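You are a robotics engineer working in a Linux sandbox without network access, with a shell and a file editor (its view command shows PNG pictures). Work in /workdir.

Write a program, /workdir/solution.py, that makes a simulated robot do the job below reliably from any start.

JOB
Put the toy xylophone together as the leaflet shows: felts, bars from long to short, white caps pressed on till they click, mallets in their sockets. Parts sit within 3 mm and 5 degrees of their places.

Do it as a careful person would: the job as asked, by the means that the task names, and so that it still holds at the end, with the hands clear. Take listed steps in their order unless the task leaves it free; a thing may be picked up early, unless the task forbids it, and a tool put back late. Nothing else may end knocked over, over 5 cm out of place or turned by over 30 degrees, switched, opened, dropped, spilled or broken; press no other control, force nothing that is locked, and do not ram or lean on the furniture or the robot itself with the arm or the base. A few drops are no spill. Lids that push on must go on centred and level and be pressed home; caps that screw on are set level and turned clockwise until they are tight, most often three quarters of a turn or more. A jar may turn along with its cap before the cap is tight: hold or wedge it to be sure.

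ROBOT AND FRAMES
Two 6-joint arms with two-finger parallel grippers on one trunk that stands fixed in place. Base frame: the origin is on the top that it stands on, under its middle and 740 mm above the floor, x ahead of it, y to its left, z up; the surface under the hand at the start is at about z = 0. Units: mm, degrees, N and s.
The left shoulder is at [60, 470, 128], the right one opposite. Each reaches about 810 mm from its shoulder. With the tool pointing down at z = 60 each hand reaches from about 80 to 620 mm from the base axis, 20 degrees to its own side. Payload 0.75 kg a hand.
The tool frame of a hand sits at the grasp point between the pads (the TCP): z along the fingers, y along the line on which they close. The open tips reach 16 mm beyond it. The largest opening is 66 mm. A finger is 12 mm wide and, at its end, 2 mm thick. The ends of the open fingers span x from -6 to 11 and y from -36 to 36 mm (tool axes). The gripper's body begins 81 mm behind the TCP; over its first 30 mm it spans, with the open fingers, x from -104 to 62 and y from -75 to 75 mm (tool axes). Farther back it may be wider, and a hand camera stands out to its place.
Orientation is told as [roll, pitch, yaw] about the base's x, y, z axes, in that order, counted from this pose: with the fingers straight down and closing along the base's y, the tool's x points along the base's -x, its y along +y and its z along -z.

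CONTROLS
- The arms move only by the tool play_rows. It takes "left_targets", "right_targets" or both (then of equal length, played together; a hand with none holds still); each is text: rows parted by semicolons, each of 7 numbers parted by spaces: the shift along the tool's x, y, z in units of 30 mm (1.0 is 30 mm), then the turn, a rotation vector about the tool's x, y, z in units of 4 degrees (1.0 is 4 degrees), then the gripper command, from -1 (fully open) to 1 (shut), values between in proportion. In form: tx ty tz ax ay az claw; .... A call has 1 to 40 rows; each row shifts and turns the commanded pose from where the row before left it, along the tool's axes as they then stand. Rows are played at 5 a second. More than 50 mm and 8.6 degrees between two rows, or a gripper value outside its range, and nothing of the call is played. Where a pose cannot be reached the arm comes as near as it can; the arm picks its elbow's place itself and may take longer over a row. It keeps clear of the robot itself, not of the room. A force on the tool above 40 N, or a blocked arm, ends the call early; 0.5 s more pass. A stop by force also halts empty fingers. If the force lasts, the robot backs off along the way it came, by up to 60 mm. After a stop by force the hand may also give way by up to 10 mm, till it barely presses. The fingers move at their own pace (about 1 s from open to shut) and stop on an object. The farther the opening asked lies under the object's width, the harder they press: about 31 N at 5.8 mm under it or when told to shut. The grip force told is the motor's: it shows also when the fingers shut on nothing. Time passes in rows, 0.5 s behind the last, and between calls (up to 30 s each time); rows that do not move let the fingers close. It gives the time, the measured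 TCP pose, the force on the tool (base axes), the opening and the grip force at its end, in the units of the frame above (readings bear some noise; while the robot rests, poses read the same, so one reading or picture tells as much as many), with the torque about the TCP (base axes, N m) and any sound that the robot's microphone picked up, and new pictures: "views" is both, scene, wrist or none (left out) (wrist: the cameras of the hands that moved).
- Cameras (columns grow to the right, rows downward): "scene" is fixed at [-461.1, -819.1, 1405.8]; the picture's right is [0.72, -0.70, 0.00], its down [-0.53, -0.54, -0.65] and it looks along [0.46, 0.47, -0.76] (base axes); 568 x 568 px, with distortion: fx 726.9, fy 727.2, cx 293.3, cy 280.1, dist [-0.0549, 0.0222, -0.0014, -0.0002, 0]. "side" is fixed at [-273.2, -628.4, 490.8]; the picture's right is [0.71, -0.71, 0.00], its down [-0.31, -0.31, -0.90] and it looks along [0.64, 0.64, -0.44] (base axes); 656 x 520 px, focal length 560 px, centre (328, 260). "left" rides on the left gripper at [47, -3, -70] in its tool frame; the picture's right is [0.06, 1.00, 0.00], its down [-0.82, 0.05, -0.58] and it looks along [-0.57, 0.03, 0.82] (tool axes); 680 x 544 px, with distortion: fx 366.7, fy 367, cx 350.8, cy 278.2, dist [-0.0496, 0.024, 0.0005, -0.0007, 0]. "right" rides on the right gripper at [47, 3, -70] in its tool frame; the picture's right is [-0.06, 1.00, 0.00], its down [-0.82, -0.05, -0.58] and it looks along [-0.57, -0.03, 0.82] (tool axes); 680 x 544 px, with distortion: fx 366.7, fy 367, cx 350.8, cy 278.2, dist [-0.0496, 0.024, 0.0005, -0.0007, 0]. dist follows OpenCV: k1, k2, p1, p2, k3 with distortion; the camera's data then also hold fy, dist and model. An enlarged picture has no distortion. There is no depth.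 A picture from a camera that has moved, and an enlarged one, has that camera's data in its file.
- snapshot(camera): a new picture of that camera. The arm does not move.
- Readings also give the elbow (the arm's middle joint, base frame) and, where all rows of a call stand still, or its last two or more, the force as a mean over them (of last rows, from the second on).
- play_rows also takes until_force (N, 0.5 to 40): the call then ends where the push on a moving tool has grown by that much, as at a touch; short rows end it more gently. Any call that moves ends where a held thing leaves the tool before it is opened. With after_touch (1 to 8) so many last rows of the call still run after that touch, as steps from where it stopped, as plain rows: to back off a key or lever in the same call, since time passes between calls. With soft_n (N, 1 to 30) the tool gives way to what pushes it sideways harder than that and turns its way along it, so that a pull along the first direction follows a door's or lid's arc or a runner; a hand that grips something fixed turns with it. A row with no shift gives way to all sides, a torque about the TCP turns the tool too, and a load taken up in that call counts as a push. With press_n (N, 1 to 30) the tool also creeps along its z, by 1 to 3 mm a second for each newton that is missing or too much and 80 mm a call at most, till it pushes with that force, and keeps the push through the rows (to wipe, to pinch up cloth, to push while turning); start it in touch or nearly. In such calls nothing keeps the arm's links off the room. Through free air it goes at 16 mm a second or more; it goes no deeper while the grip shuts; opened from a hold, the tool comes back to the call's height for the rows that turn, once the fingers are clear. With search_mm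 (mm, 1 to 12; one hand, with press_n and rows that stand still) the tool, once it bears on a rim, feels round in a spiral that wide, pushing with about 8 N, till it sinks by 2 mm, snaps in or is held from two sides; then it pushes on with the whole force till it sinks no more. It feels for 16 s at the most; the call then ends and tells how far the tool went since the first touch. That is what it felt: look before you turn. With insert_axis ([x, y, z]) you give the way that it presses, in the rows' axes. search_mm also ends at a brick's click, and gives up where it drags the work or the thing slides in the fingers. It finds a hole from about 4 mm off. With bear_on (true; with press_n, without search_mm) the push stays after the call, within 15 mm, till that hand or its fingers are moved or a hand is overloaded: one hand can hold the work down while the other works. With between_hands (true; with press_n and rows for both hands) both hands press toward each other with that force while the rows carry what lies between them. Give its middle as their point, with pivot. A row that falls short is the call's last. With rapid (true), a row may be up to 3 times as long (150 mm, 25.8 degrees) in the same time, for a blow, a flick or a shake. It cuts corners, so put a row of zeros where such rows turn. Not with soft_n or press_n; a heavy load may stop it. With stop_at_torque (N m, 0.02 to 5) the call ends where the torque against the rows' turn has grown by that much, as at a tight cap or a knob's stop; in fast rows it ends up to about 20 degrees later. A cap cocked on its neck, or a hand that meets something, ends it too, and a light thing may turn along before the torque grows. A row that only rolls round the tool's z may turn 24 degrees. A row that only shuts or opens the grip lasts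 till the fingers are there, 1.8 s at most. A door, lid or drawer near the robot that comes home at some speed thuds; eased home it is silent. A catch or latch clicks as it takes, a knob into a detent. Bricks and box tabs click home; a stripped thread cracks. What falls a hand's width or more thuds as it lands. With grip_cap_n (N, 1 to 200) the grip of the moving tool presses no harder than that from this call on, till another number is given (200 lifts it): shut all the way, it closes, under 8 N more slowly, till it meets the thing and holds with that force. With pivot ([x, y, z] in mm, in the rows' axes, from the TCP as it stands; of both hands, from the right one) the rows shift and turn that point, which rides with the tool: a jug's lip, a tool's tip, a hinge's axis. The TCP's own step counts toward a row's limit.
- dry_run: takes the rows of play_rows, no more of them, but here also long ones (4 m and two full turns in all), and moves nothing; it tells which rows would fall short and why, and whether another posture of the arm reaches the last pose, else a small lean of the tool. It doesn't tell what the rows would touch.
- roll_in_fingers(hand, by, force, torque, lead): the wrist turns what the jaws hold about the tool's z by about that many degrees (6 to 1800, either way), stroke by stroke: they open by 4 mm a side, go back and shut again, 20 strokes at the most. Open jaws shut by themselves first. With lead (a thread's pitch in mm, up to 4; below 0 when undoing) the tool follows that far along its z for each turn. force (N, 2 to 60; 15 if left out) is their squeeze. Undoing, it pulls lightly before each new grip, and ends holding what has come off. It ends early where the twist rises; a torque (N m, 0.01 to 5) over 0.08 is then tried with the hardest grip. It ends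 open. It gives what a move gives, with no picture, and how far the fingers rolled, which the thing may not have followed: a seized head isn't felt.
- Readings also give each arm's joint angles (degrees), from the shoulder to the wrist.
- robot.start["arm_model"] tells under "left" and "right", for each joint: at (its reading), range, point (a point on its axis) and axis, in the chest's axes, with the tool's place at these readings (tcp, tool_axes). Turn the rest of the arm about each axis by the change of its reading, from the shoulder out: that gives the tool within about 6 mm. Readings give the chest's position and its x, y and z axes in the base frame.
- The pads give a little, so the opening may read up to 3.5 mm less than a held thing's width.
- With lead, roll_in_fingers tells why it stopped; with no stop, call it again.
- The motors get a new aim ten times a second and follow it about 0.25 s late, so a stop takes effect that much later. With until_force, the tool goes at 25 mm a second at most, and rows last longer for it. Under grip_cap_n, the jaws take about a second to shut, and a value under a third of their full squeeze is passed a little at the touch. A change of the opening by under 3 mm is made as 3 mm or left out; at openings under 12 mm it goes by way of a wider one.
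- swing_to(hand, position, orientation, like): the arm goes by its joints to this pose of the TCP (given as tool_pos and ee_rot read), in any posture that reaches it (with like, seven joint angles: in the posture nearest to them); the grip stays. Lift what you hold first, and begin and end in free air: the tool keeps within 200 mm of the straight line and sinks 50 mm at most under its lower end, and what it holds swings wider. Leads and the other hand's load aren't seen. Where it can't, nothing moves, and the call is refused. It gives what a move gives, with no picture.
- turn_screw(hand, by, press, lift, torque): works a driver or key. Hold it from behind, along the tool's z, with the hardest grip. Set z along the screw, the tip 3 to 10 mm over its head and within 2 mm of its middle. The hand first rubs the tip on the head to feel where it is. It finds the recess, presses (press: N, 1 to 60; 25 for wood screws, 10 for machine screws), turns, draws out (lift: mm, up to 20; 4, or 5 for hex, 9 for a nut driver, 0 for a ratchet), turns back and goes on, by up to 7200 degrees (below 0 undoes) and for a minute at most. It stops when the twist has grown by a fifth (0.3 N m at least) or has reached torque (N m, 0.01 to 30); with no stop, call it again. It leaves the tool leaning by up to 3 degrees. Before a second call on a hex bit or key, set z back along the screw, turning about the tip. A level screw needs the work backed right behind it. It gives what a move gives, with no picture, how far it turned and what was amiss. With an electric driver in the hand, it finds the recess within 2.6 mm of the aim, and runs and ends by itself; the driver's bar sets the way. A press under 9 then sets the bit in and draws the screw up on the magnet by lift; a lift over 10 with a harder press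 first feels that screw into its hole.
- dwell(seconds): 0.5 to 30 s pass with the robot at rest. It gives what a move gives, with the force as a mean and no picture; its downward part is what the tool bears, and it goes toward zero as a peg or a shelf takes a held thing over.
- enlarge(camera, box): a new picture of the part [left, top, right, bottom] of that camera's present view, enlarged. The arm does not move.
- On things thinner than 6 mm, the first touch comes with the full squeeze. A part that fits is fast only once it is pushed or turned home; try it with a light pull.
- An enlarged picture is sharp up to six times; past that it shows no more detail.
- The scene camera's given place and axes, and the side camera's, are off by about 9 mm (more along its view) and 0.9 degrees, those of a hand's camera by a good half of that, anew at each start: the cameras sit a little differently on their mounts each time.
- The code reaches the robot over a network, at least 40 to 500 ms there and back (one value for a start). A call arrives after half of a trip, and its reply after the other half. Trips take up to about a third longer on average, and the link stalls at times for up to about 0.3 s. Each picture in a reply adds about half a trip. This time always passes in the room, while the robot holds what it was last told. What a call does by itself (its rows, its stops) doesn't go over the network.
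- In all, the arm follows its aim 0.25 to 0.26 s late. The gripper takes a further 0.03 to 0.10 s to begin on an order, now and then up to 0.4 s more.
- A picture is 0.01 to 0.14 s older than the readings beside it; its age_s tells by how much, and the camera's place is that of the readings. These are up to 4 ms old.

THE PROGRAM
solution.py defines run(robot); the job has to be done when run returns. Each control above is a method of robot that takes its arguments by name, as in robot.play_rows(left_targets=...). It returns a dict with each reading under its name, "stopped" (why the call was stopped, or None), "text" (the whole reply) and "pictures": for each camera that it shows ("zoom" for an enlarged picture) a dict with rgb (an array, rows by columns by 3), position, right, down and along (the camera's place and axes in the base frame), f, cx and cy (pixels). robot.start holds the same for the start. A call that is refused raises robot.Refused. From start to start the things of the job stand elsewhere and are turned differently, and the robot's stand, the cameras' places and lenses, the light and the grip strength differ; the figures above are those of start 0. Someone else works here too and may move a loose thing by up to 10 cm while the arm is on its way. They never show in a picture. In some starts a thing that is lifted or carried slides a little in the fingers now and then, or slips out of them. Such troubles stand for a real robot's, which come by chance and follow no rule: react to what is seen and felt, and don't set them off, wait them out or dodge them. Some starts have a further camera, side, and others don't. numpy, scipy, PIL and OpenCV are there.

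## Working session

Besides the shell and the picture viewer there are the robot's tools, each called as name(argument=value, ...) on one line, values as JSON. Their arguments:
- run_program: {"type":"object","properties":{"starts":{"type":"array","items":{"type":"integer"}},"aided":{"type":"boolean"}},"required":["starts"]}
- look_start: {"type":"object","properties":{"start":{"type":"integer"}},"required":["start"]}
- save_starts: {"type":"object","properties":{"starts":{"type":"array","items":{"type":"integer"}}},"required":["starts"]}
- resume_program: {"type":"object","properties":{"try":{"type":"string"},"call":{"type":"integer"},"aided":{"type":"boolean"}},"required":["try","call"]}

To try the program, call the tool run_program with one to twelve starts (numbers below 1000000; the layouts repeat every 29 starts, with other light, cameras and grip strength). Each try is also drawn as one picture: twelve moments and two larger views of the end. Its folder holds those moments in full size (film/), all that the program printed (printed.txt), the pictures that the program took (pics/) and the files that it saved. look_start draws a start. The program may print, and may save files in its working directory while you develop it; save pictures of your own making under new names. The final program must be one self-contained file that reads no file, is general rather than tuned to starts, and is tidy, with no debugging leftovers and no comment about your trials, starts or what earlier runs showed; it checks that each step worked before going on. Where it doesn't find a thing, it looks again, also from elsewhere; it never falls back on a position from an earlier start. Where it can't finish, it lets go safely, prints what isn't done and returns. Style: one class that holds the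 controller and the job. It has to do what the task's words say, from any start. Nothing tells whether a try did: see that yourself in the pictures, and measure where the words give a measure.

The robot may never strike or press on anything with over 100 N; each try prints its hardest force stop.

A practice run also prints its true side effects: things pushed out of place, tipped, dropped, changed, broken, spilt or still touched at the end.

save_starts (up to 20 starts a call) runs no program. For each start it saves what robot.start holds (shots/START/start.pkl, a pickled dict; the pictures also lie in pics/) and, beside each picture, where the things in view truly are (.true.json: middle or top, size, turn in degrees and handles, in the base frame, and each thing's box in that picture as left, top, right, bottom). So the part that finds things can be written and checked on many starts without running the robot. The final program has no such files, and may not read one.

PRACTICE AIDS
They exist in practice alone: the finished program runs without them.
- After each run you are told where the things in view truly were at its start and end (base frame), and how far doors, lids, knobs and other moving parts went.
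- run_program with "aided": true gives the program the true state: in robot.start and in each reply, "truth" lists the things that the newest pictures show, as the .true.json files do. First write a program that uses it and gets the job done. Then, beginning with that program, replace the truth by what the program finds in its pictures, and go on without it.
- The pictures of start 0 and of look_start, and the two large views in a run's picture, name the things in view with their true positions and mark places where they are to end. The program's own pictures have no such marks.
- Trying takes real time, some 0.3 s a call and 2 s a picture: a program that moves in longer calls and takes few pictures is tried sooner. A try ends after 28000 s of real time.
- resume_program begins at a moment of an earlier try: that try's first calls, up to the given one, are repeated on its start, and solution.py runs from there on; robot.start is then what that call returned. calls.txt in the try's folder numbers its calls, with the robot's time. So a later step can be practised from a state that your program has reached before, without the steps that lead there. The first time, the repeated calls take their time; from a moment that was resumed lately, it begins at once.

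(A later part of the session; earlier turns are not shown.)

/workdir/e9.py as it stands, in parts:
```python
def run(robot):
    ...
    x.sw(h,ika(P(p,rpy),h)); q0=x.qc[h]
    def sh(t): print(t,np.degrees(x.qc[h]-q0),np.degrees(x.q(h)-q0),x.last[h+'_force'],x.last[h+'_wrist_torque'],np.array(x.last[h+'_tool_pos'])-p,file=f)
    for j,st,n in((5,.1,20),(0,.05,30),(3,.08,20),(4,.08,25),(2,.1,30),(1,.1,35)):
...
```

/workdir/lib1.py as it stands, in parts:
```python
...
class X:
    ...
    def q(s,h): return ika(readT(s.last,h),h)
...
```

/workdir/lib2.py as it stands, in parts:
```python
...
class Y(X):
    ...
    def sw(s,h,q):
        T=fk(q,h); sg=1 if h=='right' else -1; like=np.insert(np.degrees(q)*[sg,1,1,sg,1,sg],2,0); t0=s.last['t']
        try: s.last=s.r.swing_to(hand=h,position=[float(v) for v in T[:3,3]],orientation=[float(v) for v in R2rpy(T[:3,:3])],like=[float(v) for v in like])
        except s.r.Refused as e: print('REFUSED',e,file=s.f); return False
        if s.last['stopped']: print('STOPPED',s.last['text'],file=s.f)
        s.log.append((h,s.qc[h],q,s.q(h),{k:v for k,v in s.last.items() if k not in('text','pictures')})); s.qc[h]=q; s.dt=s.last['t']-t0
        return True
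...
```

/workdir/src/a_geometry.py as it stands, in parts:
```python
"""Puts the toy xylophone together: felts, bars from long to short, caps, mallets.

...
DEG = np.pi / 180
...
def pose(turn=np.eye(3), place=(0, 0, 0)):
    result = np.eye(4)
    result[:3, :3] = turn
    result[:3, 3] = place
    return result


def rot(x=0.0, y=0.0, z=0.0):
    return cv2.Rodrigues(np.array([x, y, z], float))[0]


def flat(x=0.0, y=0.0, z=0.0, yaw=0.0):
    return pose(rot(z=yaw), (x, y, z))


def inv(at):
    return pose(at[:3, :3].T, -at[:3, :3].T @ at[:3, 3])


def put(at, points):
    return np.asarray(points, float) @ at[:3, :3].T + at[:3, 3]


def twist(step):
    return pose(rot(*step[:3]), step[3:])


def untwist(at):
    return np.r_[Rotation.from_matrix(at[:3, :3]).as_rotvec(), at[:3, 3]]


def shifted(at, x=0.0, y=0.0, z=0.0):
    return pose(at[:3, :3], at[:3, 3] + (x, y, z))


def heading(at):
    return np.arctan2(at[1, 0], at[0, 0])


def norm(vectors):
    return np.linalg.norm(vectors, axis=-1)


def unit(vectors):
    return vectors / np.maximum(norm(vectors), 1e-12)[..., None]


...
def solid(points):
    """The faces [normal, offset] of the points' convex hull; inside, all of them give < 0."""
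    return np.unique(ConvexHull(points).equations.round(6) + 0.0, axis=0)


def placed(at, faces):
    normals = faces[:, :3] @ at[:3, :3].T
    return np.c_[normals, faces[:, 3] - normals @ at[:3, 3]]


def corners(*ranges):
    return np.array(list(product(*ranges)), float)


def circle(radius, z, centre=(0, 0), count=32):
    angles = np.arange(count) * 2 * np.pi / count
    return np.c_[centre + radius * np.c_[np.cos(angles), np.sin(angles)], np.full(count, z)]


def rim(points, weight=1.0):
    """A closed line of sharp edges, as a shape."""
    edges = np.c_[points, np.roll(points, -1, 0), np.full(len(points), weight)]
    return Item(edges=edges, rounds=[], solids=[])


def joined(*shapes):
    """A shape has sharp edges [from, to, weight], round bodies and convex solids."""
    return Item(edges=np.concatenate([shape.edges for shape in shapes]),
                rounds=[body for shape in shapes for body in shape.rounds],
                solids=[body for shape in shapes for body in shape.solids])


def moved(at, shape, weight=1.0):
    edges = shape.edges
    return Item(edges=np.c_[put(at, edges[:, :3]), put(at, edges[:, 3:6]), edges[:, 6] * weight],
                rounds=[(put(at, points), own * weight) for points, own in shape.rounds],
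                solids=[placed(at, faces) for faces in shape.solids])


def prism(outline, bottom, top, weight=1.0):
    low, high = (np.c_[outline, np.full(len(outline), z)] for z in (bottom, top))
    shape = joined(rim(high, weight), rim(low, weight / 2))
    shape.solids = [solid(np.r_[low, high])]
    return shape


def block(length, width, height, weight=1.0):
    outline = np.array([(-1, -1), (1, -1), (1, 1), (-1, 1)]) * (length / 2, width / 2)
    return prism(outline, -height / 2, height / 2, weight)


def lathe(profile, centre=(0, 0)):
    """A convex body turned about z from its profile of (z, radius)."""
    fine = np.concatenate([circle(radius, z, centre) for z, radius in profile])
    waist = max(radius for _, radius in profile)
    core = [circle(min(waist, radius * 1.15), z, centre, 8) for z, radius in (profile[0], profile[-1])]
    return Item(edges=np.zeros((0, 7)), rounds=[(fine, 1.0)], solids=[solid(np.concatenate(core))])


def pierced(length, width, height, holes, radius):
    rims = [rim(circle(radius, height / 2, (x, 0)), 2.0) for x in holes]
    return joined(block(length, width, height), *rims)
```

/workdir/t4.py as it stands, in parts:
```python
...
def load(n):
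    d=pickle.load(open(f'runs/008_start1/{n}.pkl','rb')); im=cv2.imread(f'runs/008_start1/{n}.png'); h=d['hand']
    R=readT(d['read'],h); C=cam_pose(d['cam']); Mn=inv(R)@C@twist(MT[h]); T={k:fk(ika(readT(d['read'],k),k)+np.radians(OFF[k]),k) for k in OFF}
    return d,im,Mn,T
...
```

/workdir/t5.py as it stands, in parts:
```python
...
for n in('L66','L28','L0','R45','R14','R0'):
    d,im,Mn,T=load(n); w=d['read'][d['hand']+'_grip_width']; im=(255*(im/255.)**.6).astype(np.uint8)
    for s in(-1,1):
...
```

```bash
cd /workdir && python - <<'E'
s=open('src/a_geometry.py').read()
s=s.replace('''    waist = max(radius for _, radius in profile)
    core = [circle(min(waist, radius * 1.15), z, centre, 8) for z, radius in (profile[0], profile[-1])]
''','''    core = [circle(radius, z, centre, 8) for z, radius in (profile[0], profile[-1])]
''')
s+='''

def stacked(solids):
    return np.concatenate(solids), np.cumsum([0] + [len(faces) for faces in solids[:-1]])


def gaps(points, solids):
    """How far at least each point is from each solid."""
    faces, firsts = stacked(solids)
    return np.maximum.reduceat(points @ faces[:, :3].T + faces[:, 3], firsts, axis=1)


def hidden(eye, points, solids):
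    """Which of the points a solid hides from the eye."""
    if not solids or not len(points):
        return np.zeros(len(points), bool)
    faces, firsts = stacked(solids)
    slope = (points - eye) @ faces[:, :3].T
    cut = -(0.15 + faces[:, 3] + faces[:, :3] @ eye) / np.where(abs(slope) < 1e-9, 1e-9, slope)
    enter = np.maximum.reduceat(np.where(slope < 0, cut, 0), firsts, axis=1)
    leave = np.minimum.reduceat(np.where(slope >= 0, cut, 1), firsts, axis=1)
    return (np.maximum(enter, 0) < np.minimum(leave, 1)).any(1)


def doubt(at, about, turns, shifts):
    """Covariance, in the axes of a pose, from turns (degrees) and shifts about another pose."""
    link = inv(at) @ about
    turn, lever = link[:3, :3], np.cross(link[:3, 3], link[:3, :3].T).T
    spread = np.block([[turn, np.zeros((3, 3))], [lever, turn]]) * np.r_[np.ones(3) * turns * DEG,
                                                                        np.ones(3) * shifts]
    return spread @ spread.T
'''
open('src/a_geometry.py','w').write(s)
E
cat > src/b_parts.py <<'E'


# ---------------------------------------------------------------- the kit

# The frame's x runs from the wide end to the sockets; the caps go on the taller row of pins.
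PINS = np.array([[(38 * i - 147, side * (48 - 2.15 * i)) for i in range(8)] for side in (-1, 1)])
PIN_TOPS = (55.0, 49.0)
SOCKETS = ((159, -24), (159, 24))
PLATE_TOP, RAIL_TOP, SOCKET_TOP = 12.3, 29.8, 44.5
BARS = dict(red=170.0, orange=160.4, yellow=151.4, green=147.1,
            teal=138.9, blue=131.1, purple=123.8, pink=120.2)

# Colours as logarithms against the table top: brightness, red over green, green over blue.
COLOURS = dict(table=(0, 0, 0), wood=(0.4, 0.05, 0.3), white=(0.8, -0.2, -0.2), paper=(0.8, -0.17, -0.08),
               felt=(-0.3, -0.61, 0.04), red=(-0.16, 0.94, -0.19), orange=(0.07, 0.41, 0.58),
               yellow=(0.16, -0.05, 1.28), green=(0.11, -0.7, 0.4), teal=(0.2, -1.12, -0.27),
               blue=(0, -0.54, -0.94), purple=(0, 0.1, -0.9), pink=(0.5, 0.36, -0.61))


def rail(row):
    """The middle of a row of pins, on the table, with x along the row."""
    run = PINS[row, -1] - PINS[row, 0]
    return flat(*PINS[row].mean(0), yaw=np.arctan2(run[1], run[0]))


def frame_shape():
    bends = [circle(10, 0, (x, side * y))[:, :2] for x, y in ((-164, 55.2), (164, 36.4)) for side in (-1, 1)]
    outline = np.concatenate(bends)
    pieces = [prism(outline[ConvexHull(outline).vertices], 0, PLATE_TOP)]
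    for row, top in enumerate(PIN_TOPS):
        beam = block(299.4, 18, RAIL_TOP - PLATE_TOP, 0.6)
        pieces.append(moved(shifted(rail(row), z=(RAIL_TOP + PLATE_TOP) / 2), beam))
        pin = lathe([(RAIL_TOP, 2.5), (top - 3, 2.5), (top, 1.3)])
        pieces += [moved(flat(*place), pin) for place in PINS[row]]
    for place in SOCKETS:
        pieces += [lathe([(PLATE_TOP, 11), (SOCKET_TOP, 11)], place),
                   rim(circle(11, SOCKET_TOP, place), 0.5), rim(circle(5.6, SOCKET_TOP, place), 2.0)]
    return joined(*pieces)


def thing(name, kind, shape, height, patches):
    """Patches [colour, from, to, half width] tell how it looks from above, lying along x."""
    return Item(name=name, kind=kind, shape=shape, height=height, patches=patches, at=None, seat=None)


def frame():
    return thing("frame", "frame", frame_shape(), 0.0, [("wood", -174, 174, 56)])


def leaflet():
    """It stands on its lower edge, along x, and leans back toward y."""
    sheet = moved(pose(rot(x=60 * DEG), (0, 0, 5)) @ flat(y=148.5), block(420, 297, 0.5))
    return thing("leaflet", "leaflet", sheet, 0.0, [("paper", -210, 210, 5)])


def felt(name):
    shape = pierced(292, 16, 5, (np.arange(8) - 3.5) * norm(PINS[0, 1] - PINS[0, 0]), 3.65)
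    return thing(name, "felt", shape, 12.5, [("felt", -146, 146, 8)])


def bar(index):
    colour, length = list(BARS.items())[index]
    shape = pierced(length, 24, 10, PINS[:, index, 1], 3.5)
    return thing(colour + " bar", "bar", shape, 5.0, [(colour, -length / 2, length / 2, 12)])


def cap(name):
    return thing(name, "cap", lathe([(-7, 7), (5.5, 7), (6.6, 6.5), (7, 5.5)]), 7.0, [("white", -7, 7, 7)])


def mallet(name):
    """It lies along x, with the head toward +x and its origin 57 mm from the shaft's end."""
    shaft = lathe([(-57, 4.3), (-56, 5), (73, 5)])
    head = lathe([(73, 8.5), (77, 11), (91, 11), (95, 8.5)])
    shape = moved(pose(rot(y=90 * DEG)), joined(shaft, head))
    return thing(name, "mallet", shape, 15.0, [("wood", -57, 73, 5), ("red", 73, 95, 11)])
E
cat > src/c_arm.py <<'E'


# ---------------------------------------------------------------- arms

HANDS = ("left", "right")
SIDE = dict(left=1, right=-1)
UPPER_ARM, FOREARM, WRIST = np.array([59.55, 0, 300]), 300.0, 199.8
DOWN = np.diag([-1.0, 1, -1])
FLANGE = np.array([[0, 0, 1.0], [0, 1, 0], [-1, 0, 0]])
LOWEST = np.array([-170, -98, 10, -170, -100, -170]) * DEG
HIGHEST = np.array([170, 66, 172, 170, 120, 170]) * DEG
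TIP = np.array([3.3, 0, 16.5])
# Sections of a finger: z, from x, to x, from y, to y (y counted from the pad).
FINGER = ((16.5, -2, 8.5, 0, 2), (-25, -18, 17, 3, 17), (-45, -28, 26.5, 5, 25), (-60, -26, 26, 3, 28))


def shoulder(hand):
    return np.array([60.0, 470 * SIDE[hand], 128])


def mirror(hand):
    """Signs between the robot's joint readings and right-handed angles."""
    return np.array([-SIDE[hand], 1, 1, -SIDE[hand], 1, -SIDE[hand]])


def links(hand, q):
    """The tool's pose, the elbow and the wrist at these joint angles."""
    upper = rot(z=q[0]) @ rot(y=q[1])
    lower = upper @ rot(y=q[2] - np.pi / 2)
    elbow = shoulder(hand) + upper @ UPPER_ARM
    wrist = elbow + FOREARM * lower[:, 0]
    last = lower @ rot(x=q[3]) @ rot(y=q[4]) @ rot(x=q[5])
    return pose(last @ FLANGE, wrist + WRIST * last[:, 0]), elbow, wrist


def forward(hand, q):
    return links(hand, q)[0]


def backward(hand, tool):
    """Joint angles for a pose of the tool, with the elbow up; None if it is too far."""
    x, y, z = tool[:3, 3] - WRIST * tool[:3, 2] - shoulder(hand)
    out, span, upper = np.hypot(x, y), np.sqrt(x * x + y * y + z * z), norm(UPPER_ARM)
    bend = (upper ** 2 + span ** 2 - FOREARM ** 2) / (2 * upper * span)
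    if abs(bend) > 1:
        return None
    rise = np.arctan2(z, out) + np.arccos(bend)
    slope = np.arctan2(z - upper * np.sin(rise), out - upper * np.cos(rise))
    waist, lift = np.arctan2(y, x), np.arctan2(UPPER_ARM[2], UPPER_ARM[0]) - rise
    rest = (rot(z=waist) @ rot(y=-slope)).T @ tool[:3, :3] @ FLANGE.T
    return np.array([waist, lift, np.pi / 2 - slope - lift, np.arctan2(rest[1, 0], -rest[2, 0]),
                     np.arccos(np.clip(rest[0, 0], -1, 1)), np.arctan2(rest[0, 1], rest[0, 2])])


def finger_corners(opening, side, grow=0.0):
    return np.concatenate([corners((x0 - grow, x1 + grow), side * (opening / 2 + np.array([y0 - grow, y1 + grow])),
                                   (z + grow,)) for z, x0, x1, y0, y1 in FINGER])
E
cat > src/d_vision.py <<'E'


# ---------------------------------------------------------------- vision

CELL = 2.0
# Rounds of an edge fit: how far to search (pixels), and the ever tighter tolerances.
WIDE = ((30, (16, 11)), (16, (8, 5)), (8, (3, 2)), (4, (1.2, 0.8)))
NEAR = WIDE[1:]


def project(view, points):
    """Pixels of points that are given in the camera's axes."""
    x, y = (points[:, :2] / np.maximum(points[:, 2:], 1e-3)).T
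    k1, k2, p1, p2 = view.dist[:4]
    square = np.minimum(x * x + y * y, 3)
    scale = 1 + k1 * square + k2 * square ** 2
    bent = np.c_[x * scale + 2 * p1 * x * y + p2 * (square + 2 * x * x),
                 y * scale + 2 * p2 * x * y + p1 * (square + 2 * y * y)]
    return bent * view.focal + view.centre


def in_sight(view, points):
    """Which points (in the camera's axes) lie in the picture and not behind a finger."""
    pixels = np.clip(project(view, points), 0, np.array(view.free.shape[::-1]) - 1).astype(int)
    return (points[:, 2] > 20) & view.free[pixels[:, 1], pixels[:, 0]]


def free_pixels(view, mount):
    free = np.zeros(view.rgb.shape[:2], np.uint8)
    free[4:-4, 4:-4] = 1
    for side in (-1, 1):
        outline = project(view, put(inv(mount), finger_corners(view.opening, side, 0.7)))
        cv2.fillConvexPoly(free, cv2.convexHull(outline.astype(np.int32)), 0)
    return free > 0


def tones(rgb):
    red, green, blue = np.moveaxis(np.log(cv2.GaussianBlur(rgb.astype(np.float32), (0, 0), 0.8) + 8), 2, 0)
    return np.dstack([(red + green + blue) / 3, red - green, green - blue])


def outline_points(view, shape, at, others):
    """Points on the shape's visible edges and silhouettes: places, directions, weights."""
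    to_camera = inv(view.eye) @ at
    lines = [shape.edges]
    for points, weight in shape.rounds:
        local = put(to_camera, points)
        if local[:, 2].min() > 20:
            ring = cv2.convexHull(np.float32(local[:, :2] / local[:, 2:]), returnPoints=False)[:, 0]
            lines.append(rim(points[ring], weight).edges)
    lines = np.concatenate(lines)
    begin, run = lines[:, :3], lines[:, 3:6] - lines[:, :3]
    depth = np.maximum(put(to_camera, begin + run / 2)[:, 2], 80)
    marks = np.r_[0, np.cumsum(norm(run) * view.focal[0] / depth * lines[:, 6])]
    where = np.interp(np.arange(1, marks[-1], min(4, max(1.5, marks[-1] / 600))), marks, np.arange(len(marks)))
    index = np.minimum(where.astype(int), len(lines) - 1)
    points, along = begin[index] + run[index] * (where - index)[:, None], unit(run[index])
    keep = np.flatnonzero(in_sight(view, put(to_camera, points)))
    solids = shape.solids + [placed(inv(at), faces) for faces in others]
    keep = keep[~hidden(inv(to_camera)[:3, 3], points[keep], solids)]
    return points[keep], along[keep]


def edges_near(view, pixels, across, reach):
    """Offsets and strengths of the best edges on a line across each pixel."""
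    steps = np.arange(-reach - 1, reach + 1.01, 0.5)
    line = pixels[:, None] + steps[:, None] * across[:, None]
    aside = (across[:, ::-1] * (-1, 1))[:, None]
    left, middle, right = (cv2.remap(view.lab, np.float32(line + side * aside), None, cv2.INTER_LINEAR,
                                     borderMode=cv2.BORDER_REPLICATE) for side in (-1, 0, 1))
    mean = (left + middle + right) / 3
    slope = norm(mean[:, 2:] - mean[:, :-2])
    before, here, after = slope[:, :-2], slope[:, 1:-1], slope[:, 2:]
    peaks = np.where((here >= before) & (here > after) & (here > 0.75 * norm(left - right)[:, 2:-2]), here, 0)
    fine = np.clip(0.25 * (before - after) / np.minimum(before - 2 * here + after, -1e-6), -0.5, 0.5)
    best = np.argsort(-peaks, 1)[:, :3 if reach < 10 else 5]
    strength = np.take_along_axis(peaks, best, 1)
    return (steps[2:-2][best] + np.take_along_axis(fine, best, 1),
            strength ** 2 / (strength ** 2 + 9) * (strength > 0.8))


def fit(view, shape, guess, spread, others=(), rounds=NEAR):
    """Moves a shape from its guessed pose onto the edges in a picture.

    Gives the pose, its covariance, the share of the outline that matched and how much of it did.
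    """
    at, prior = guess, np.linalg.inv(spread)
    for reach, tolerances in rounds:
        points, along = outline_points(view, shape, at, others)
        if len(points) < 12:
            return Item(at=guess, spread=spread, share=0.0, count=0)
        to_camera = inv(view.eye) @ at
        pixels = project(view, put(to_camera, points))
        across = unit(project(view, put(to_camera, points + 0.1 * along)) - pixels)[:, ::-1] * (-1, 1)
        offsets, strengths = edges_near(view, pixels, across, reach)
        for tolerance in np.repeat(tolerances, 2):
            to_camera = inv(view.eye) @ at
            local = put(to_camera, points)
            misses = offsets - ((project(view, local) - pixels) * across).sum(1)[:, None]
            weights = strengths * np.exp(-0.5 * (misses / tolerance) ** 2)
            weights /= weights.sum(1, keepdims=True) + 0.15
            pull = np.c_[across, -(across * local[:, :2]).sum(1) / local[:, 2]] * view.focal[0] / local[:, 2:]
            pull = pull @ to_camera[:3, :3]
            slopes = np.c_[np.cross(points, pull), pull] / tolerance / 2.5
            known = slopes.T @ (slopes * weights.sum(1)[:, None]) + prior
            push = slopes.T @ (weights * misses).sum(1) / tolerance / 2.5 - prior @ untwist(inv(guess) @ at)
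            at = at @ twist(np.linalg.solve(known, push))
    return Item(at=at, spread=np.linalg.inv(known), share=weights.sum() / len(points), count=weights.sum())


def chart(views, low, high, solids=()):
    """The table from above, each cell from the nearest view: its corner, tones and seen cells."""
    xs, ys = np.meshgrid(np.arange(low[0], high[0], CELL), np.arange(low[1], high[1], CELL))
    cells = np.c_[xs.ravel(), ys.ravel(), np.full(xs.size, 9.0)]
    nearest, tone = np.full(xs.size, 900.0), np.zeros((xs.size, 3), np.float32)
    for view in views:
        local = put(inv(view.eye), cells)
        better = np.flatnonzero((norm(local) < nearest) & in_sight(view, local))
        better = better[~hidden(view.eye[:3, 3], cells[better], list(solids))]
        pixels = project(view, local[better]).round().astype(int)
        nearest[better], tone[better] = norm(local[better]), view.tone[pixels[:, 1], pixels[:, 0]]
    return Item(low=np.array(low), tone=tone.reshape(xs.shape + (3,)), seen=(nearest < 900).reshape(xs.shape))


def likeness(tone, colour):
    """How much each tone looks like the colour, from 0 to 1."""
    def apart(name):
        return norm((tone - np.float32(COLOURS[name])) / np.float32((0.3, 0.13, 0.13))) ** 2
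    width = max(1.0, norm(np.array(COLOURS[colour][1:])) / 0.5) ** 2
    own = apart(colour)
    return np.float32(np.exp(-own / width / 8) / (1 + np.exp(np.clip(own - apart("table"), -20, 20))))


def matches(plan, part, count, least=0.2):
    """The poses at which the part's colours best fit a chart, with their scores."""
    half = int(max(max(abs(low), abs(high), wide) for _, low, high, wide in part.patches) / CELL * 1.1) + 7
    xs, ys = np.meshgrid(*[np.arange(-half, half + 1) * CELL] * 2)
    likes = [likeness(plan.tone, patch[0]) * plan.seen for patch in part.patches]
    yaws = np.arange(0, 360 if len(likes) > 1 else 180, 180 if part.kind == "cap" else 3) * DEG
    best, turns = np.full(plan.seen.shape, -1, np.float32), np.zeros(plan.seen.shape)
    for yaw in yaws:
        x, y = xs * np.cos(yaw) + ys * np.sin(yaw), ys * np.cos(yaw) - xs * np.sin(yaw)
        score = 1
        for like, (_, low, high, wide) in zip(likes, part.patches):
            out = np.maximum(np.maximum(low - x, x - high), abs(y) - wide)
            inner, ring = out <= 0, (out > 3) & (out <= 11)
            kernel = np.float32(inner / inner.sum() - ring / ring.sum())
            score = np.minimum(score, cv2.filter2D(like, -1, kernel, borderType=cv2.BORDER_CONSTANT))
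        turns[score > best] = yaw
        best = np.maximum(best, score)
    found = []
    while len(found) < count and best.max() > least:
        row, column = np.unravel_index(best.argmax(), best.shape)
        at = flat(*(plan.low + CELL * np.array([column, row])), part.height, turns[row, column])
        found.append(Item(at=at, score=best.max()))
        low, high = min(patch[1] for patch in part.patches), max(patch[2] for patch in part.patches)
        claim = put(at, corners((1.6 * low - 8, 1.6 * high + 8), (-18, 18), (0,)))[:, :2]
        cv2.fillConvexPoly(best, cv2.convexHull(np.int32((claim - plan.low) / CELL)), -1)
    return found
E
cat > dv.py <<'E'
import glob,json,pickle,time
for f in ('a_geometry','b_parts','c_arm','d_vision'): exec(open(f'/workdir/src/{f}.py').read())
np.set_printoptions(precision=2,suppress=True,linewidth=160)
def truth(n): return json.load(open(glob.glob(f'/workdir/shots/{n%29}/pics/*scene.true.json')[0]))['things']
def tpose(t,z=None): return flat(*t['centre'][:2],t['centre'][2] if z is None else z,t['yaw']*DEG)
def loadview(f):
    d=pickle.load(open(f+'.pkl','rb')); c=d['cam']; h=d['hand']; r=d['read']; rgb=cv2.imread(f+'.png')[:,:,::-1].copy()
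    T=pose(Rotation.from_euler('xyz',r[h+'_ee_rot'],degrees=True).as_matrix()@DOWN,r[h+'_tool_pos'])
    U,_,V=np.linalg.svd(np.array([c['right'],c['down'],c['along']]).T); eye=pose(U@V,c['position'])
    v=Item(hand=h,rgb=rgb,eye=eye,read=eye,mount=inv(T)@eye,q=backward(h,T),focal=np.array([c['f'],c.get('fy',c['f'])]),centre=np.array([c['cx'],c['cy']])-.5,dist=np.array(c.get('dist',[0]*5)),opening=r[h+'_grip_width'])
    v.lab=cv2.GaussianBlur(cv2.cvtColor(np.float32(rgb)/255,cv2.COLOR_RGB2Lab),(0,0),.7); v.free=free_pixels(v,v.mount); v.raw=tones(rgb); return v
def survey(n):
    V={h:[loadview(f'/workdir/runs/016_start{n}/{h}{k}') for k in range(7)] for h in HANDS}
    for h,vs in V.items():
        t=np.median(np.concatenate([v.raw[:150:3,::3].reshape(-1,3) for v in vs]),0)
        for v in vs: v.tone=v.raw-t
    return V
def show(plan):
    t=plan.tone+np.float32([4.55,.25,.28]); g=t[...,0]-(t[...,1]-t[...,2])/3
    return np.uint8(np.clip(np.exp(np.dstack([g-t[...,2],g,g+t[...,1]]))-8,0,255)*plan.seen[...,None])
def overlay(v,items,sc=1):
    im=cv2.resize(v.rgb[:,:,::-1],None,fx=sc,fy=sc,interpolation=cv2.INTER_CUBIC).copy()
    for shape,at,others in items:
        P,_=outline_points(v,shape,at,others)
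        for x,y in (project(v,put(inv(v.eye)@at,P))+.5)*sc-.5: im[int(round(y)),int(round(x))]=(255,255,0)
    return im
E
cat > t8.py <<'E'
from dv import *
ims=[]
for n in (0,8,16,24):
    V=survey(n); t=time.time(); p=chart(V['left']+V['right'],(-80,-600),(800,800)); im=show(p); t1=time.time()
    for part in [frame(),leaflet()]:
        m=matches(p,part,3); print(n,part.name,[(k.at[:2,3],round(heading(k.at)/DEG),round(float(k.score),2)) for k in m])
    print(truth(n)[0]['centre'],truth(n)[0]['yaw'],t1-t,time.time()-t1); ims.append(im[::-1])
cv2.imwrite('v/m.png',np.hstack(ims))
E
python t8.py
```

```text
0 frame [(array([326.,  14.]), 99, 0.54), (array([348.,  18.]), 96, 0.46), (array([366.,  24.]), 105, 0.32)]
0 leaflet [(array([544.,   4.]), 93, 0.45), (array([ 794., -308.]), 90, 0.44), (array([794., 416.]), 90, 0.42)]
[334.0, 22.0, 28.0] -83.0 0.5102784633636475 1.653036117553711
8 frame [(array([312., 138.]), 87, 0.39), (array([330., 126.]), 96, 0.35), (array([292., 140.]), 96, 0.29)]
8 leaflet [(array([ 792., -390.]), 90, 0.48), (array([792., 364.]), 90, 0.4), (array([794., -42.]), 90, 0.34)]
[340.0, 121.0, 28.0] 93.0 0.4679605960845947 1.6763062477111816
16 frame [(array([340., 164.]), 87, 0.42), (array([358., 160.]), 81, 0.34), (array([378., 162.]), 93, 0.32)]
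16 leaflet [(array([564., 174.]), 87, 0.35), (array([760., 392.]), 6, 0.26), (array([794., -60.]), 90, 0.24)]
[330.0, 138.0, 28.0] -90.0 0.4236133098602295 1.5913231372833252
24 frame [(array([284., -22.]), 75, 0.43), (array([272.,  10.]), 87, 0.41), (array([302., -26.]), 84, 0.35)]
24 leaflet [(array([588., 794.]), 0, 0.41), (array([ 794., -106.]), 90, 0.36), (array([508., -14.]), 90, 0.32)]
[281.0, -18.0, 28.0] -99.0 0.448988676071167 1.6395740509033203
```

View /workdir/v/m.png

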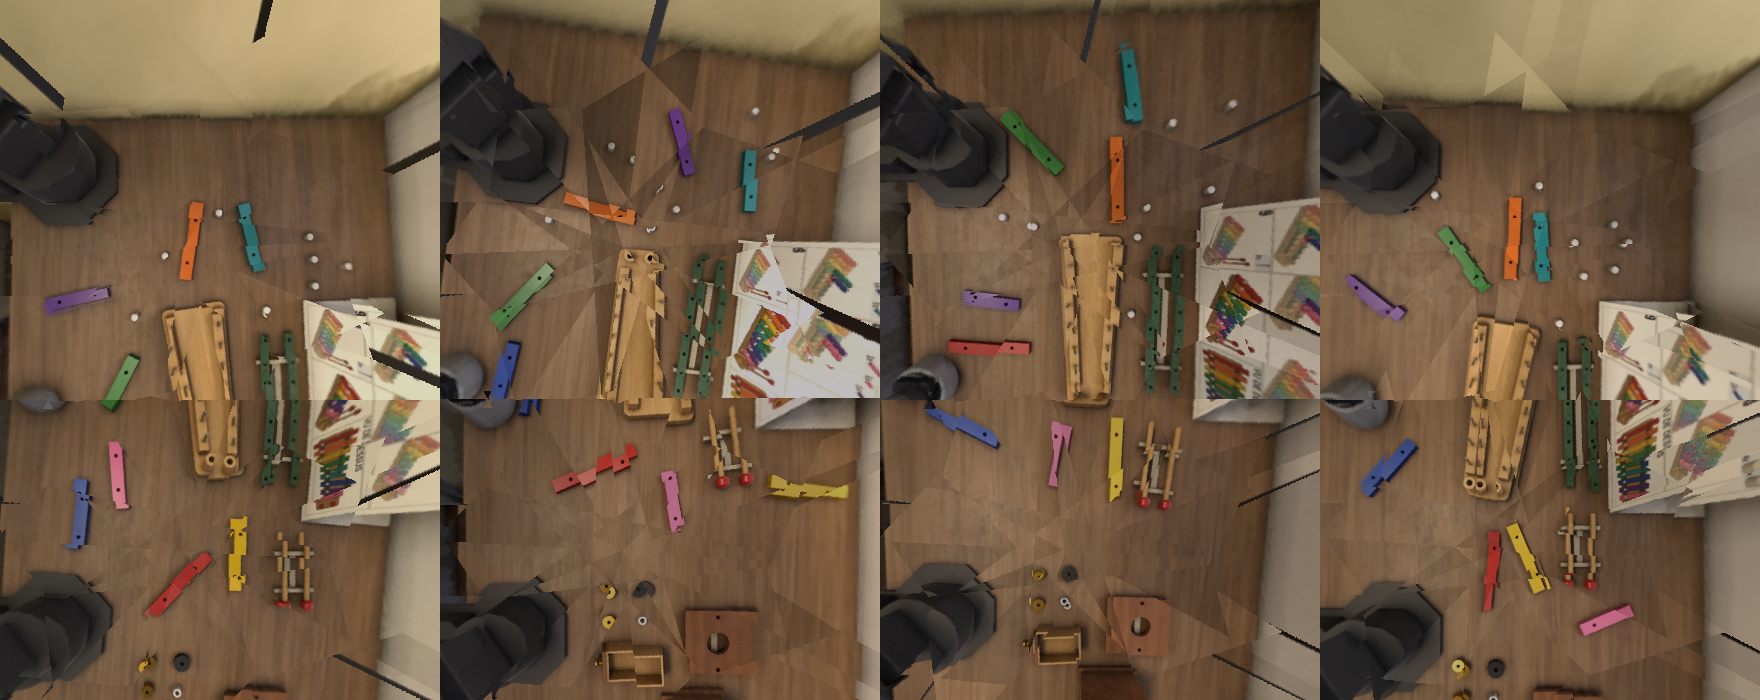

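```bash
cd /workdir && python - <<'E'
s=open('src/d_vision.py').read()
s=s.replace('''def outline_points(''','''def table_tone(view, usual):
    """The table's tone in this picture; the exposure changes from one picture to the next."""
    tone = view.raw[view.free][::7]
    tone = tone[(norm(tone[:, 1:] - usual[1:]) < 0.1) & (abs(tone[:, 0] - usual[0]) < 0.6)]
    return np.median(tone, 0) if len(tone) > 500 else usual


def outline_points(''')
s=s.replace('''    likes = [likeness(plan.tone, patch[0]) * plan.seen for patch in part.patches]
''','''    likes = [np.where(plan.seen, likeness(plan.tone, patch[0]), 0.2) for patch in part.patches]
''').replace("borderType=cv2.BORDER_CONSTANT","borderType=cv2.BORDER_REPLICATE")
s+='''

def pinned(view, part, guess, spread, others=(), rounds=WIDE):
    """The best fit from a guess; a frame is also tried the other way round and a pin further."""
    found = fit(view, part.shape, guess, spread, others, rounds)
    if part.kind == "frame" and rounds is WIDE:
        turned = fit(view, part.shape, guess @ flat(yaw=np.pi), spread, others, rounds)
        found = max(found, turned, key=lambda item: item.share)
        slid = [fit(view, part.shape, found.at @ flat(step), spread, others) for step in (-38, 38)]
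        found = max([found] + slid, key=lambda item: item.share)
    return found


def calibrated(sights, start):
    """Joint offsets and camera mounts of both arms, and the frame's place, from views of the frame."""
    scale = np.r_[np.tile(np.r_[np.array([1.5, 0.6, 0.6, 3, 3, 3, 0.5, 0.5, 0.5]) * DEG, 5, 5, 5], 2), 50, 50, 0.3]
    whiten = [np.linalg.inv(np.linalg.cholesky(found.spread + doubt(found.at, view.eye, 0.12, 0.6)))
              for view, found in sights]
    seen = [inv(found.at) @ view.eye for view, found in sights]

    def unpack(values):
        values = values * scale
        errors = {hand: values[12 * i:12 * i + 12] for i, hand in enumerate(HANDS)}
        return errors, start @ flat(values[24], values[25], 0, values[26])

    def misses(values):
        errors, place = unpack(values)
        return [weight @ untwist(eye @ inv(true_eye(view, errors[view.hand])) @ place)
                for (view, _), eye, weight in zip(sights, seen, whiten)]

    best = least_squares(lambda values: np.concatenate(misses(values) + [values]), np.zeros(27))
    best = least_squares(lambda values: np.concatenate([miss / np.sqrt(1 + norm(miss) / 4) for miss in misses(values)]
                                                       + [values]), best.x)
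    return (*unpack(best.x), norm(np.array(misses(best.x))))


def true_eye(view, errors):
    return forward(view.hand, view.q + errors[:6]) @ view.mount @ twist(errors[6:])
'''
open('src/d_vision.py','w').write(s)
s=open('dv.py').read()
s=s.replace("v.tone=v.raw-t\n","v.tone=v.raw-table_tone(v,t)\n")
open('dv.py','w').write(s)
E
cat > t8.py <<'E'
from dv import *
out={}
for n in (0,1,2,3,5,8,12,14,16,20,24,26):
    V=survey(n); t=time.time(); A=V['left']+V['right']; p=chart(A,(-80,-600),(800,800)); F=frame()
    c=matches(p,F,1)[0].at[:2,3]; S=[]; sh=[]
    for v in A:
        if in_sight(v,put(inv(v.eye)@flat(*c),circle(80,10))).mean()<.4: continue
        m=matches(chart([v],c-260,c+260),F,1)
        if not m: sh.append(0); continue
        f=pinned(v,F,m[0].at,doubt(m[0].at,m[0].at,3,12)); sh.append(round(f.share,2))
        if f.share>.45: S.append((v,f))
    b=max(S,key=lambda s:s[1].count)[1].at
    E,at,res=calibrated(S,flat(*b[:2,3],0,heading(b))); tr=truth(n)[0]
    print(n,np.array(sh),'res',res.round(0),at[:2,3]-tr['centre'][:2],'%.1f'%(heading(at)/DEG-tr['yaw']),'%.0fs'%(time.time()-t)); out[n]=(E,at)
pickle.dump(out,open('cal16.pkl','wb'))
E
python t8.py
```

```text
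0 [0.78 0.25 0.71 0.79 0.7  0.7  0.77 0.79] res [1. 1. 1. 1. 0. 1. 1.] [3.2  5.67] 0.5 5s
1 [0.69 0.7  0.72 0.65 0.73 0.   0.72 0.74] res [1. 1. 0. 1. 1. 1. 1.] [ 4.37 -0.42] 0.9 5s
2 [0.77 0.   0.   0.79 0.  ] res [0. 0.] [ 0.02 -0.09] 0.6 3s
3 [0.79 0.77 0.72 0.75 0.76 0.   0.74 0.  ] res [0. 1. 1. 1. 1. 0.] [ 0.21 -1.97] 1.0 5s
5 [0.79 0.76 0.77 0.77 0.   0.   0.78 0.  ] res [1. 1. 1. 1. 0.] [-0.91  3.22] 0.0 5s
8 [0.77 0.79 0.79 0.83 0.   0.78] res [0. 2. 0. 1. 1.] [3.02 6.02] -1.3 4s
12 [0.77 0.74 0.79 0.8  0.75 0.  ] res [1. 1. 1. 1. 0.] [ 5.94 -5.17] 0.3 4s
14 [0.52 0.71 0.76 0.46 0.73 0.  ] res [14.  4.  3. 11.  2.] [ 9.43 -1.02] -0.4 4s
16 [0.78 0.78 0.8  0.74 0.78 0.59] res [ 1.  2.  1.  2.  2. 12.] [-1.47 -1.55] -1.2 4s
20 [0.75 0.   0.78 0.76 0.78] res [1. 1. 0. 0.] [-1.5   2.03] 0.2 3s
24 [0.56 0.75 0.81 0.76 0.  ] res [9. 3. 1. 1.] [7.12 4.51] -1.2 4s
26 [0.75 0.   0.79 0.   0.   0.8 ] res [0. 0. 0.] [1.39 1.88] 0.6 4s
```

```bash
cd /workdir && sed -i 's/f.share>.45/f.share>.63/' t8.py && python t8.py >/dev/null && cat >> dv.py <<'E'
def calsurvey(n):
    E,at=pickle.load(open('/workdir/cal16.pkl','rb'))[n]; V=survey(n); A=V['left']+V['right']
    for v in A: v.eye=true_eye(v,E[v.hand]); v.free=free_pixels(v,v.mount@twist(E[v.hand][6:]))
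    return A,at
NS=(0,1,2,3,5,8,12,14,16,20,24,26)
E
cat > t9.py <<'E'
from dv import *
import collections
D=collections.defaultdict(list)
for n in NS:
    A,at=calsurvey(n)
    for v in A:
        for t in truth(n):
            k=t['name'].split()[0]; T=tpose(t)
            if k=='xylophone': P=put(at,corners((-120,-40,40,120),(-15,0,15),(12,))); k='wood'
            elif k=='felt': P=put(T,corners(np.arange(-114,115,38),(0,),(2,)))
            elif k=='pin': P=put(T,corners((-4,0,4),(-4,0,4),(2,)))
            elif k=='wooden': P=put(flat(*t['centre']),corners((-4,0,4),(-10,0,10),(0,))); k='shaft'
            else: P=put(T,corners((-20,0,20),(0,),(5,)))
            L=put(inv(v.eye),P)
            if not in_sight(v,L).all() or norm(L).max()>560: continue
            px=project(v,L).round().astype(int); c=v.tone[px[:,1],px[:,0]]
            D[k].append(c[np.argsort(c[:,0])[-3]] if k in('pin','shaft') else c[np.argsort(c[:,1])[1]] if k=='felt' else np.median(c,0))
        P=corners(np.arange(100,400,20),np.arange(-400,400,20),(0,)); L=put(inv(v.eye),P); L=L[in_sight(v,L)&(norm(L)<560)]; px=project(v,L).round().astype(int)
        if len(L)>30: D['table'].append(np.median(v.tone[px[:,1],px[:,0]],0))
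for k,v in D.items(): v=np.array(v); print(k,len(v),np.median(v,0),np.percentile(v,5,axis=0),np.percentile(v,95,axis=0))
E
python t9.py
```

```text
orange 65 [0.05 0.43 0.58] [-0.06  0.34  0.19] [0.16 0.48 0.75]
teal 52 [ 0.06 -1.   -0.26] [-0.08 -1.23 -0.29] [ 0.29 -0.57 -0.22]
purple 42 [ 0.12  0.18 -0.85] [-0.26 -0.   -1.05] [ 0.31  0.3  -0.57]
pin 142 [ 0.69 -0.19 -0.19] [-0.01 -0.21 -0.23] [ 0.82 -0.    0.  ]
table 168 [ 0.06 -0.    0.  ] [ 0.01 -0.02 -0.02] [0.16 0.01 0.02]
green 41 [ 0.06 -0.62  0.21] [-0.22 -0.8   0.06] [ 0.33 -0.41  0.42]
red 54 [-0.18  0.78 -0.14] [-0.27  0.45 -0.17] [ 0.1   0.97 -0.11]
yellow 53 [ 0.2  -0.03  1.03] [ 0.04 -0.16  0.53] [ 0.37 -0.    1.35]
blue 39 [ 0.17 -0.3  -0.62] [-0.06 -0.44 -0.78] [ 0.39 -0.02 -0.02]
shaft 92 [0.2  0.02 0.18] [-0.14  0.01 -0.  ] [0.32 0.05 0.22]
pink 52 [ 0.43  0.32 -0.51] [ 0.14  0.13 -0.56] [ 0.51  0.43 -0.29]
wood 8 [0.37 0.01 0.16] [ 0.23 -0.03  0.15] [0.46 0.03 0.18]
felt 5 [-0.24 -0.52  0.04] [-0.28 -0.58  0.03] [-0.21 -0.5   0.04]
```

```bash
cd /workdir && python - <<'E'
import re
s=open('src/b_parts.py').read()
a=s.index('# Colours as'); b=s.index('def rail(')
s=s[:a]+'''# Colours as logarithms against the table top: brightness, red over green, green over blue.
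COLOURS = dict(table=(0, 0, 0), wood=(0.3, 0.02, 0.19), white=(0.72, -0.19, -0.19), dark=(-1, -0.22, -0.25),
               felt=(-0.24, -0.55, 0.04), red=(-0.18, 0.82, -0.14), orange=(0.05, 0.43, 0.58),
               yellow=(0.2, -0.03, 1.05), green=(0.06, -0.65, 0.24), teal=(0.06, -1.0, -0.26),
               blue=(0.1, -0.4, -0.75), purple=(0.08, 0.18, -0.85), pink=(0.43, 0.34, -0.52))


'''+s[b:]
s=s.replace('[("paper", -210, 210, 5)]','[("white", -210, 210, 6)]').replace('pose(rot(x=60 * DEG), (0, 0, 5))','pose(rot(x=60 * DEG), (0, -4, 5))')
open('src/b_parts.py','w').write(s)
s=open('src/d_vision.py').read()
a=s.index('    return Item(low=np.array(low), tone'); b=s.index('def matches(')
s=s[:a]+'''    likes = {colour: np.float32(np.where(nearest < 900, like, 0.2)).reshape(xs.shape)
             for colour, like in likeness(tone).items()}
    return Item(low=np.array(low), likes=likes, tone=tone.reshape(xs.shape+(3,)), seen=(nearest<900).reshape(xs.shape))


def likeness(tone):
    """How much each tone looks like each colour; a sheen pales a colour toward white."""
    white = np.array(COLOURS["white"][1:])
    hues, odds = tone[:, 1:] - white, {}
    for colour, (brightness, *hue) in COLOURS.items():
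        hue = np.array(hue) - white
        depth = np.clip(hues @ hue / (hue @ hue + 1e-6), *((0.65, 1.3) if norm(hue) > 0.45 else (0.95, 1.05)))
        apart = norm(hues - depth[:, None] * hue) / (0.05 + 0.07 * norm(hue))
        odds[colour] = np.exp(-0.5 * (apart ** 2 + ((tone[:, 0] - brightness) / 0.25) ** 2))
    total = sum(odds.values()) + 0.004
    return {colour: own / total for colour, own in odds.items()}


'''+s[b:]
s=s.replace("likes = [np.where(plan.seen, likeness(plan.tone, patch[0]), 0.2) for patch in part.patches]","likes = [plan.likes[patch[0]] for patch in part.patches]")
s=s.replace("np.full(plan.seen.shape, -1, np.float32), np.zeros(plan.seen.shape)","np.full(likes[0].shape, -1, np.float32), np.zeros(likes[0].shape)")
s=s.replace("its corner, tones and seen cells.","its corner and its colours.")
open('src/d_vision.py','w').write(s)
E
python t8.py | cut -c1-70
cat > t9.py <<'E'
from dv import *
ims=[]
for n in NS:
    A,at=calsurvey(n); t=time.time(); p=chart(A,(-80,-560),(780,780)); L=leaflet(); best=[]
    for m in matches(p,L,4):
        g=m.at if m.at[0,1]>0 else m.at@flat(yaw=np.pi)
        c=put(g,(0,40,60)); vs=sorted(A,key=lambda v:-len(outline_points(v,L.shape,g,[])[0])/norm(v.eye[:3,3]-c))[:2]
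        for v in vs:
            f=fit(v,L.shape,g,doubt(g,g,(.7,.7,4),(20,12,3)),[],WIDE); best.append((round(f.share,2),int(f.count),round(float(m.score),2),f.at))
    best.sort(key=lambda b:-b[0]*b[2]); g=best[0][3]
    print(n,g[:3,3],round(heading(g)/DEG),[b[:3] for b in best[:4]])
    sol=solid(put(g,corners((-218,218),(-8,190),(0,)).tolist()+corners((-218,218),(140,160),(268,)).tolist()))
    p=chart(A,(-80,-560),(780,780),[sol]); ims.append(show(p)[::-1]); tr=truth(n); msg=''
    for part,cnt,key in [(felt('f'),2,'felt'),(cap('c'),8,'pin'),(mallet('m'),2,'wooden')]+[(bar(i),1,c) for i,c in enumerate(BARS)]:
        M=matches(p,part,cnt+1,.05); TT=np.array([t['centre'][:2] for t in tr if t['name'].split()[0]==key])
        e=[norm(TT-put(m.at,(19*(key=='wooden'),0,0))[:2]).min() for m in M]
        msg+=' %s %d/%d:%d'%(key[:3],100*M[cnt-1].score if len(M)>=cnt else 0,100*M[cnt].score if len(M)>cnt else 0,max(e[:cnt]))
    print('   ',msg)
cv2.imwrite('v/m.png',np.hstack(ims[3:7]))
E
python t9.py
```

```text
0 [0.78 0.25 0.73 0.8  0.69 0.72 0.77 0.79] res [1. 0. 1. 1. 1. 1. 1.]
1 [0.7  0.7  0.73 0.65 0.72 0.27 0.72 0.74] res [1. 1. 0. 0. 1. 1. 1.]
2 [0.78 0.79] res [0. 0.] [-0.04 -0.14] 0.5 2s
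3 [0.8  0.76 0.73 0.79 0.76 0.   0.75 0.76] res [0. 1. 1. 1. 0. 1. 1.]
5 [0.8  0.79 0.77 0.78 0.79 0.   0.79 0.  ] res [1. 1. 1. 1. 1. 1.] [-
8 [0.77 0.78 0.79 0.83 0.82 0.76] res [0. 2. 0. 1. 1. 1.] [3.23 5.86] 
12 [0.77 0.74 0.78 0.8  0.75 0.  ] res [1. 0. 1. 1. 0.] [ 5.75 -5.12] 
14 [0.52 0.72 0.78 0.72 0.76 0.68] res [0. 0. 1. 1. 1.] [-1.96  2.06] 
16 [0.78 0.78 0.8  0.75 0.78 0.57] res [1. 2. 1. 3. 2.] [-2.53 -4.11] 
20 [0.17 0.77 0.78 0.79] res [0. 0. 0.] [-1.12  2.18] 0.2 3s
24 [0.76 0.82 0.76 0.76] res [0. 1. 1. 0.] [2.63 4.92] -0.5 3s
26 [0.76 0.68 0.79 0.8  0.8  0.8 ] res [0. 1. 0. 0. 1. 0.] [0.99 1.94]
0 [550.37  -4.76   1.01] -90 [(np.float64(0.86), 199, 0.65), (np.float64(0.83), 130, 0.65), (np.float64(0.41), 89, 0.37), (np.float64(0.19), 58, 0.41)]
     fel 58/13:10 pin 76/43:155 woo 65/10:11 red 98/23:8 ora 96/30:6 yel 97/17:7 gre 91/34:8 tea 97/18:6 blu 96/19:7 pur 87/19:8 pin 96/20:6
1 [546.44  60.32   4.95] -91 [(np.float64(0.83), 247, 0.6), (np.float64(0.79), 123, 0.6), (np.float64(0.26), 77, 0.44), (np.float64(0.24), 64, 0.32)]
     fel 59/17:5 pin 84/84:733 woo 58/9:10 red 82/22:7 ora 62/40:5 yel 92/23:5 gre 95/22:1 tea 97/22:3 blu 95/20:8 pur 92/17:5 pin 97/19:8
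2 [496.66  -6.64  -1.03] -90 [(np.float64(0.81), 218, 0.56), (np.float64(0.73), 189, 0.56), (np.float64(0.54), 99, 0.36), (np.float64(0.49), 138, 0.29)]
     fel 58/16:4 pin 67/65:312 woo 56/16:5 red 92/23:4 ora 72/36:7 yel 89/22:2 gre 80/20:8 tea 82/20:2 blu 73/27:1 pur 75/21:15 pin 91/21:5
3 [548.23  46.61   1.06] -88 [(np.float64(0.85), 279, 0.56), (np.float64(0.78), 117, 0.56), (np.float64(0.49), 88, 0.37), (np.float64(0.24), 63, 0.41)]
     fel 59/17:2 pin 73/72:161 woo 63/30:8 red 97/22:4 ora 95/28:4 yel 97/20:2 gre 57/27:4 tea 87/19:3 blu 94/17:5 pur 94/20:5 pin 94/18:4
5 [545.58  48.05  -2.54] -90 [(np.float64(0.8), 209, 0.63), (np.float64(0.78), 117, 0.63), (np.float64(0.46), 82, 0.32), (np.float64(0.2), 34, 0.51)]
     fel 59/15:4 pin 77/73:251 woo 62/11:3 red 97/24:1 ora 96/31:2 yel 95/18:3 gre 89/24:3 tea 91/18:3 blu 95/17:1 pur 84/19:1 pin 91/17:2
8 [550.12 146.75   1.33] -91 [(np.float64(0.86), 204, 0.58), (np.float64(0.66), 129, 0.58), (np.float64(0.6), 162, 0.39), (np.float64(0.48), 146, 0.39)]
     fel 58/14:5 pin 79/70:190 woo 52/23:17 red 59/25:16 ora 95/31:11 yel 76/29:3 gre 87/32:11 tea 93/18:9 blu 75/23:15 pur 96/18:13 pin 79/23:5
12 [555.33  25.08   1.21] -89 [(np.float64(0.85), 212, 0.59), (np.float64(0.72), 131, 0.59), (np.float64(0.33), 96, 0.56), (np.float64(0.43), 85, 0.39)]
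     fel 61/16:7 pin 79/78:878 woo 57/15:11 red 86/22:11 ora 96/38:5 yel 82/23:8 gre 92/24:8 tea 94/19:1 blu 89/21:5 pur 96/19:5 pin 81/23:6
14 [499.45   9.24  -1.69] -90 [(np.float64(0.85), 185, 0.59), (np.float64(0.84), 222, 0.59), (np.float64(0.32), 59, 0.46), (np.float64(0.31), 52, 0.46)]
     fel 71/15:4 pin 59/55:449 woo 69/13:4 red 98/23:3 ora 95/35:5 yel 96/20:2 gre 92/20:7 tea 97/18:6 blu 96/17:0 pur 93/19:0 pin 97/20:3
16 [552.02 137.25  -0.13] -90 [(np.float64(0.76), 148, 0.58), (np.float64(0.65), 161, 0.58), (np.float64(0.69), 112, 0.31), (np.float64(0.48), 79, 0.31)]
     fel 59/16:12 pin 77/63:274 woo 49/17:21 red 91/22:2 ora 92/31:4 yel 92/21:33 gre 95/32:4 tea 96/19:8 blu 80/25:37 pur 82/19:1 pin 49/26:26
20 [495.75  -6.93   0.52] -90 [(np.float64(0.86), 233, 0.57), (np.float64(0.83), 206, 0.57), (np.float64(0.65), 92, 0.34), (np.float64(0.55), 99, 0.38)]
     fel 49/14:2 pin 80/71:380 woo 36/18:4 red 88/23:4 ora 96/21:2 yel 88/19:2 gre 89/26:4 tea 94/23:2 blu 87/20:7 pur 96/18:3 pin 89/20:5
24 [506.31 -11.76  -0.44] -91 [(np.float64(0.86), 175, 0.62), (np.float64(0.83), 229, 0.62), (np.float64(0.33), 94, 0.36), (np.float64(0.21), 61, 0.3)]
     fel 62/16:6 pin 61/56:200 woo 68/17:4 red 97/23:7 ora 92/21:9 yel 95/21:4 gre 88/23:10 tea 89/22:5 blu 96/20:8 pur 79/26:7 pin 95/18:5
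26 [546.47  43.74  -0.36] -90 [(np.float64(0.86), 166, 0.58), (np.float64(0.78), 217, 0.58), (np.float64(0.52), 94, 0.48), (np.float64(0.23), 66, 0.4)]
     fel 61/18:2 pin 65/64:357 woo 49/24:10 red 88/20:4 ora 96/30:2 yel 92/23:3 gre 92/25:3 tea 97/19:3 blu 91/21:4 pur 97/18:2 pin 88/22:5
```

```bash
cd /workdir && cat > t9.py <<'E'
from dv import *
ims=[]; LL={}
for n in NS:
    A,at=calsurvey(n); p=chart(A,(-80,-560),(780,780)); L=leaflet(); m=matches(p,L,1)[0]
    g=m.at if m.at[0,1]>0 else m.at@flat(yaw=np.pi); LL[n]=g
    sol=solid(put(g,corners((-218,218),(-12,190),(0,)).tolist()+corners((-218,218),(140,160),(268,)).tolist()))
    p=chart(A,(-80,-560),(780,780),[sol]); im=np.pad(show(p),((30,30),(30,30),(0,0))); tr=truth(n)
    M=matches(p,cap('c'),14,.3); TT=np.array([t['centre'][:2] for t in tr if t['name'].split()[0]=='pin']); row=[]
    for m in M:
        c=((m.at[:2,3]-p.low)/2).astype(int)+30; e=norm(TT-m.at[:2,3]).min(); o=cv2.resize(im[c[1]-20:c[1]+20,c[0]-20:c[0]+20][::-1],(80,80))
        cv2.putText(o,'%d'%(100*m.score),(2,12),0,.4,(0,255,0) if e<15 else (0,0,255)); cv2.putText(o,'%d,%d'%tuple(m.at[:2,3]),(2,76),0,.35,(255,255,0)); row.append(o)
    ims.append(np.hstack(row+[row[0]*0]*(14-len(row))))
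cv2.imwrite('v/m.png',np.vstack(ims)); pickle.dump(LL,open('leaf16.pkl','wb'))
E
python t9.py
```

```text
(no output)
```

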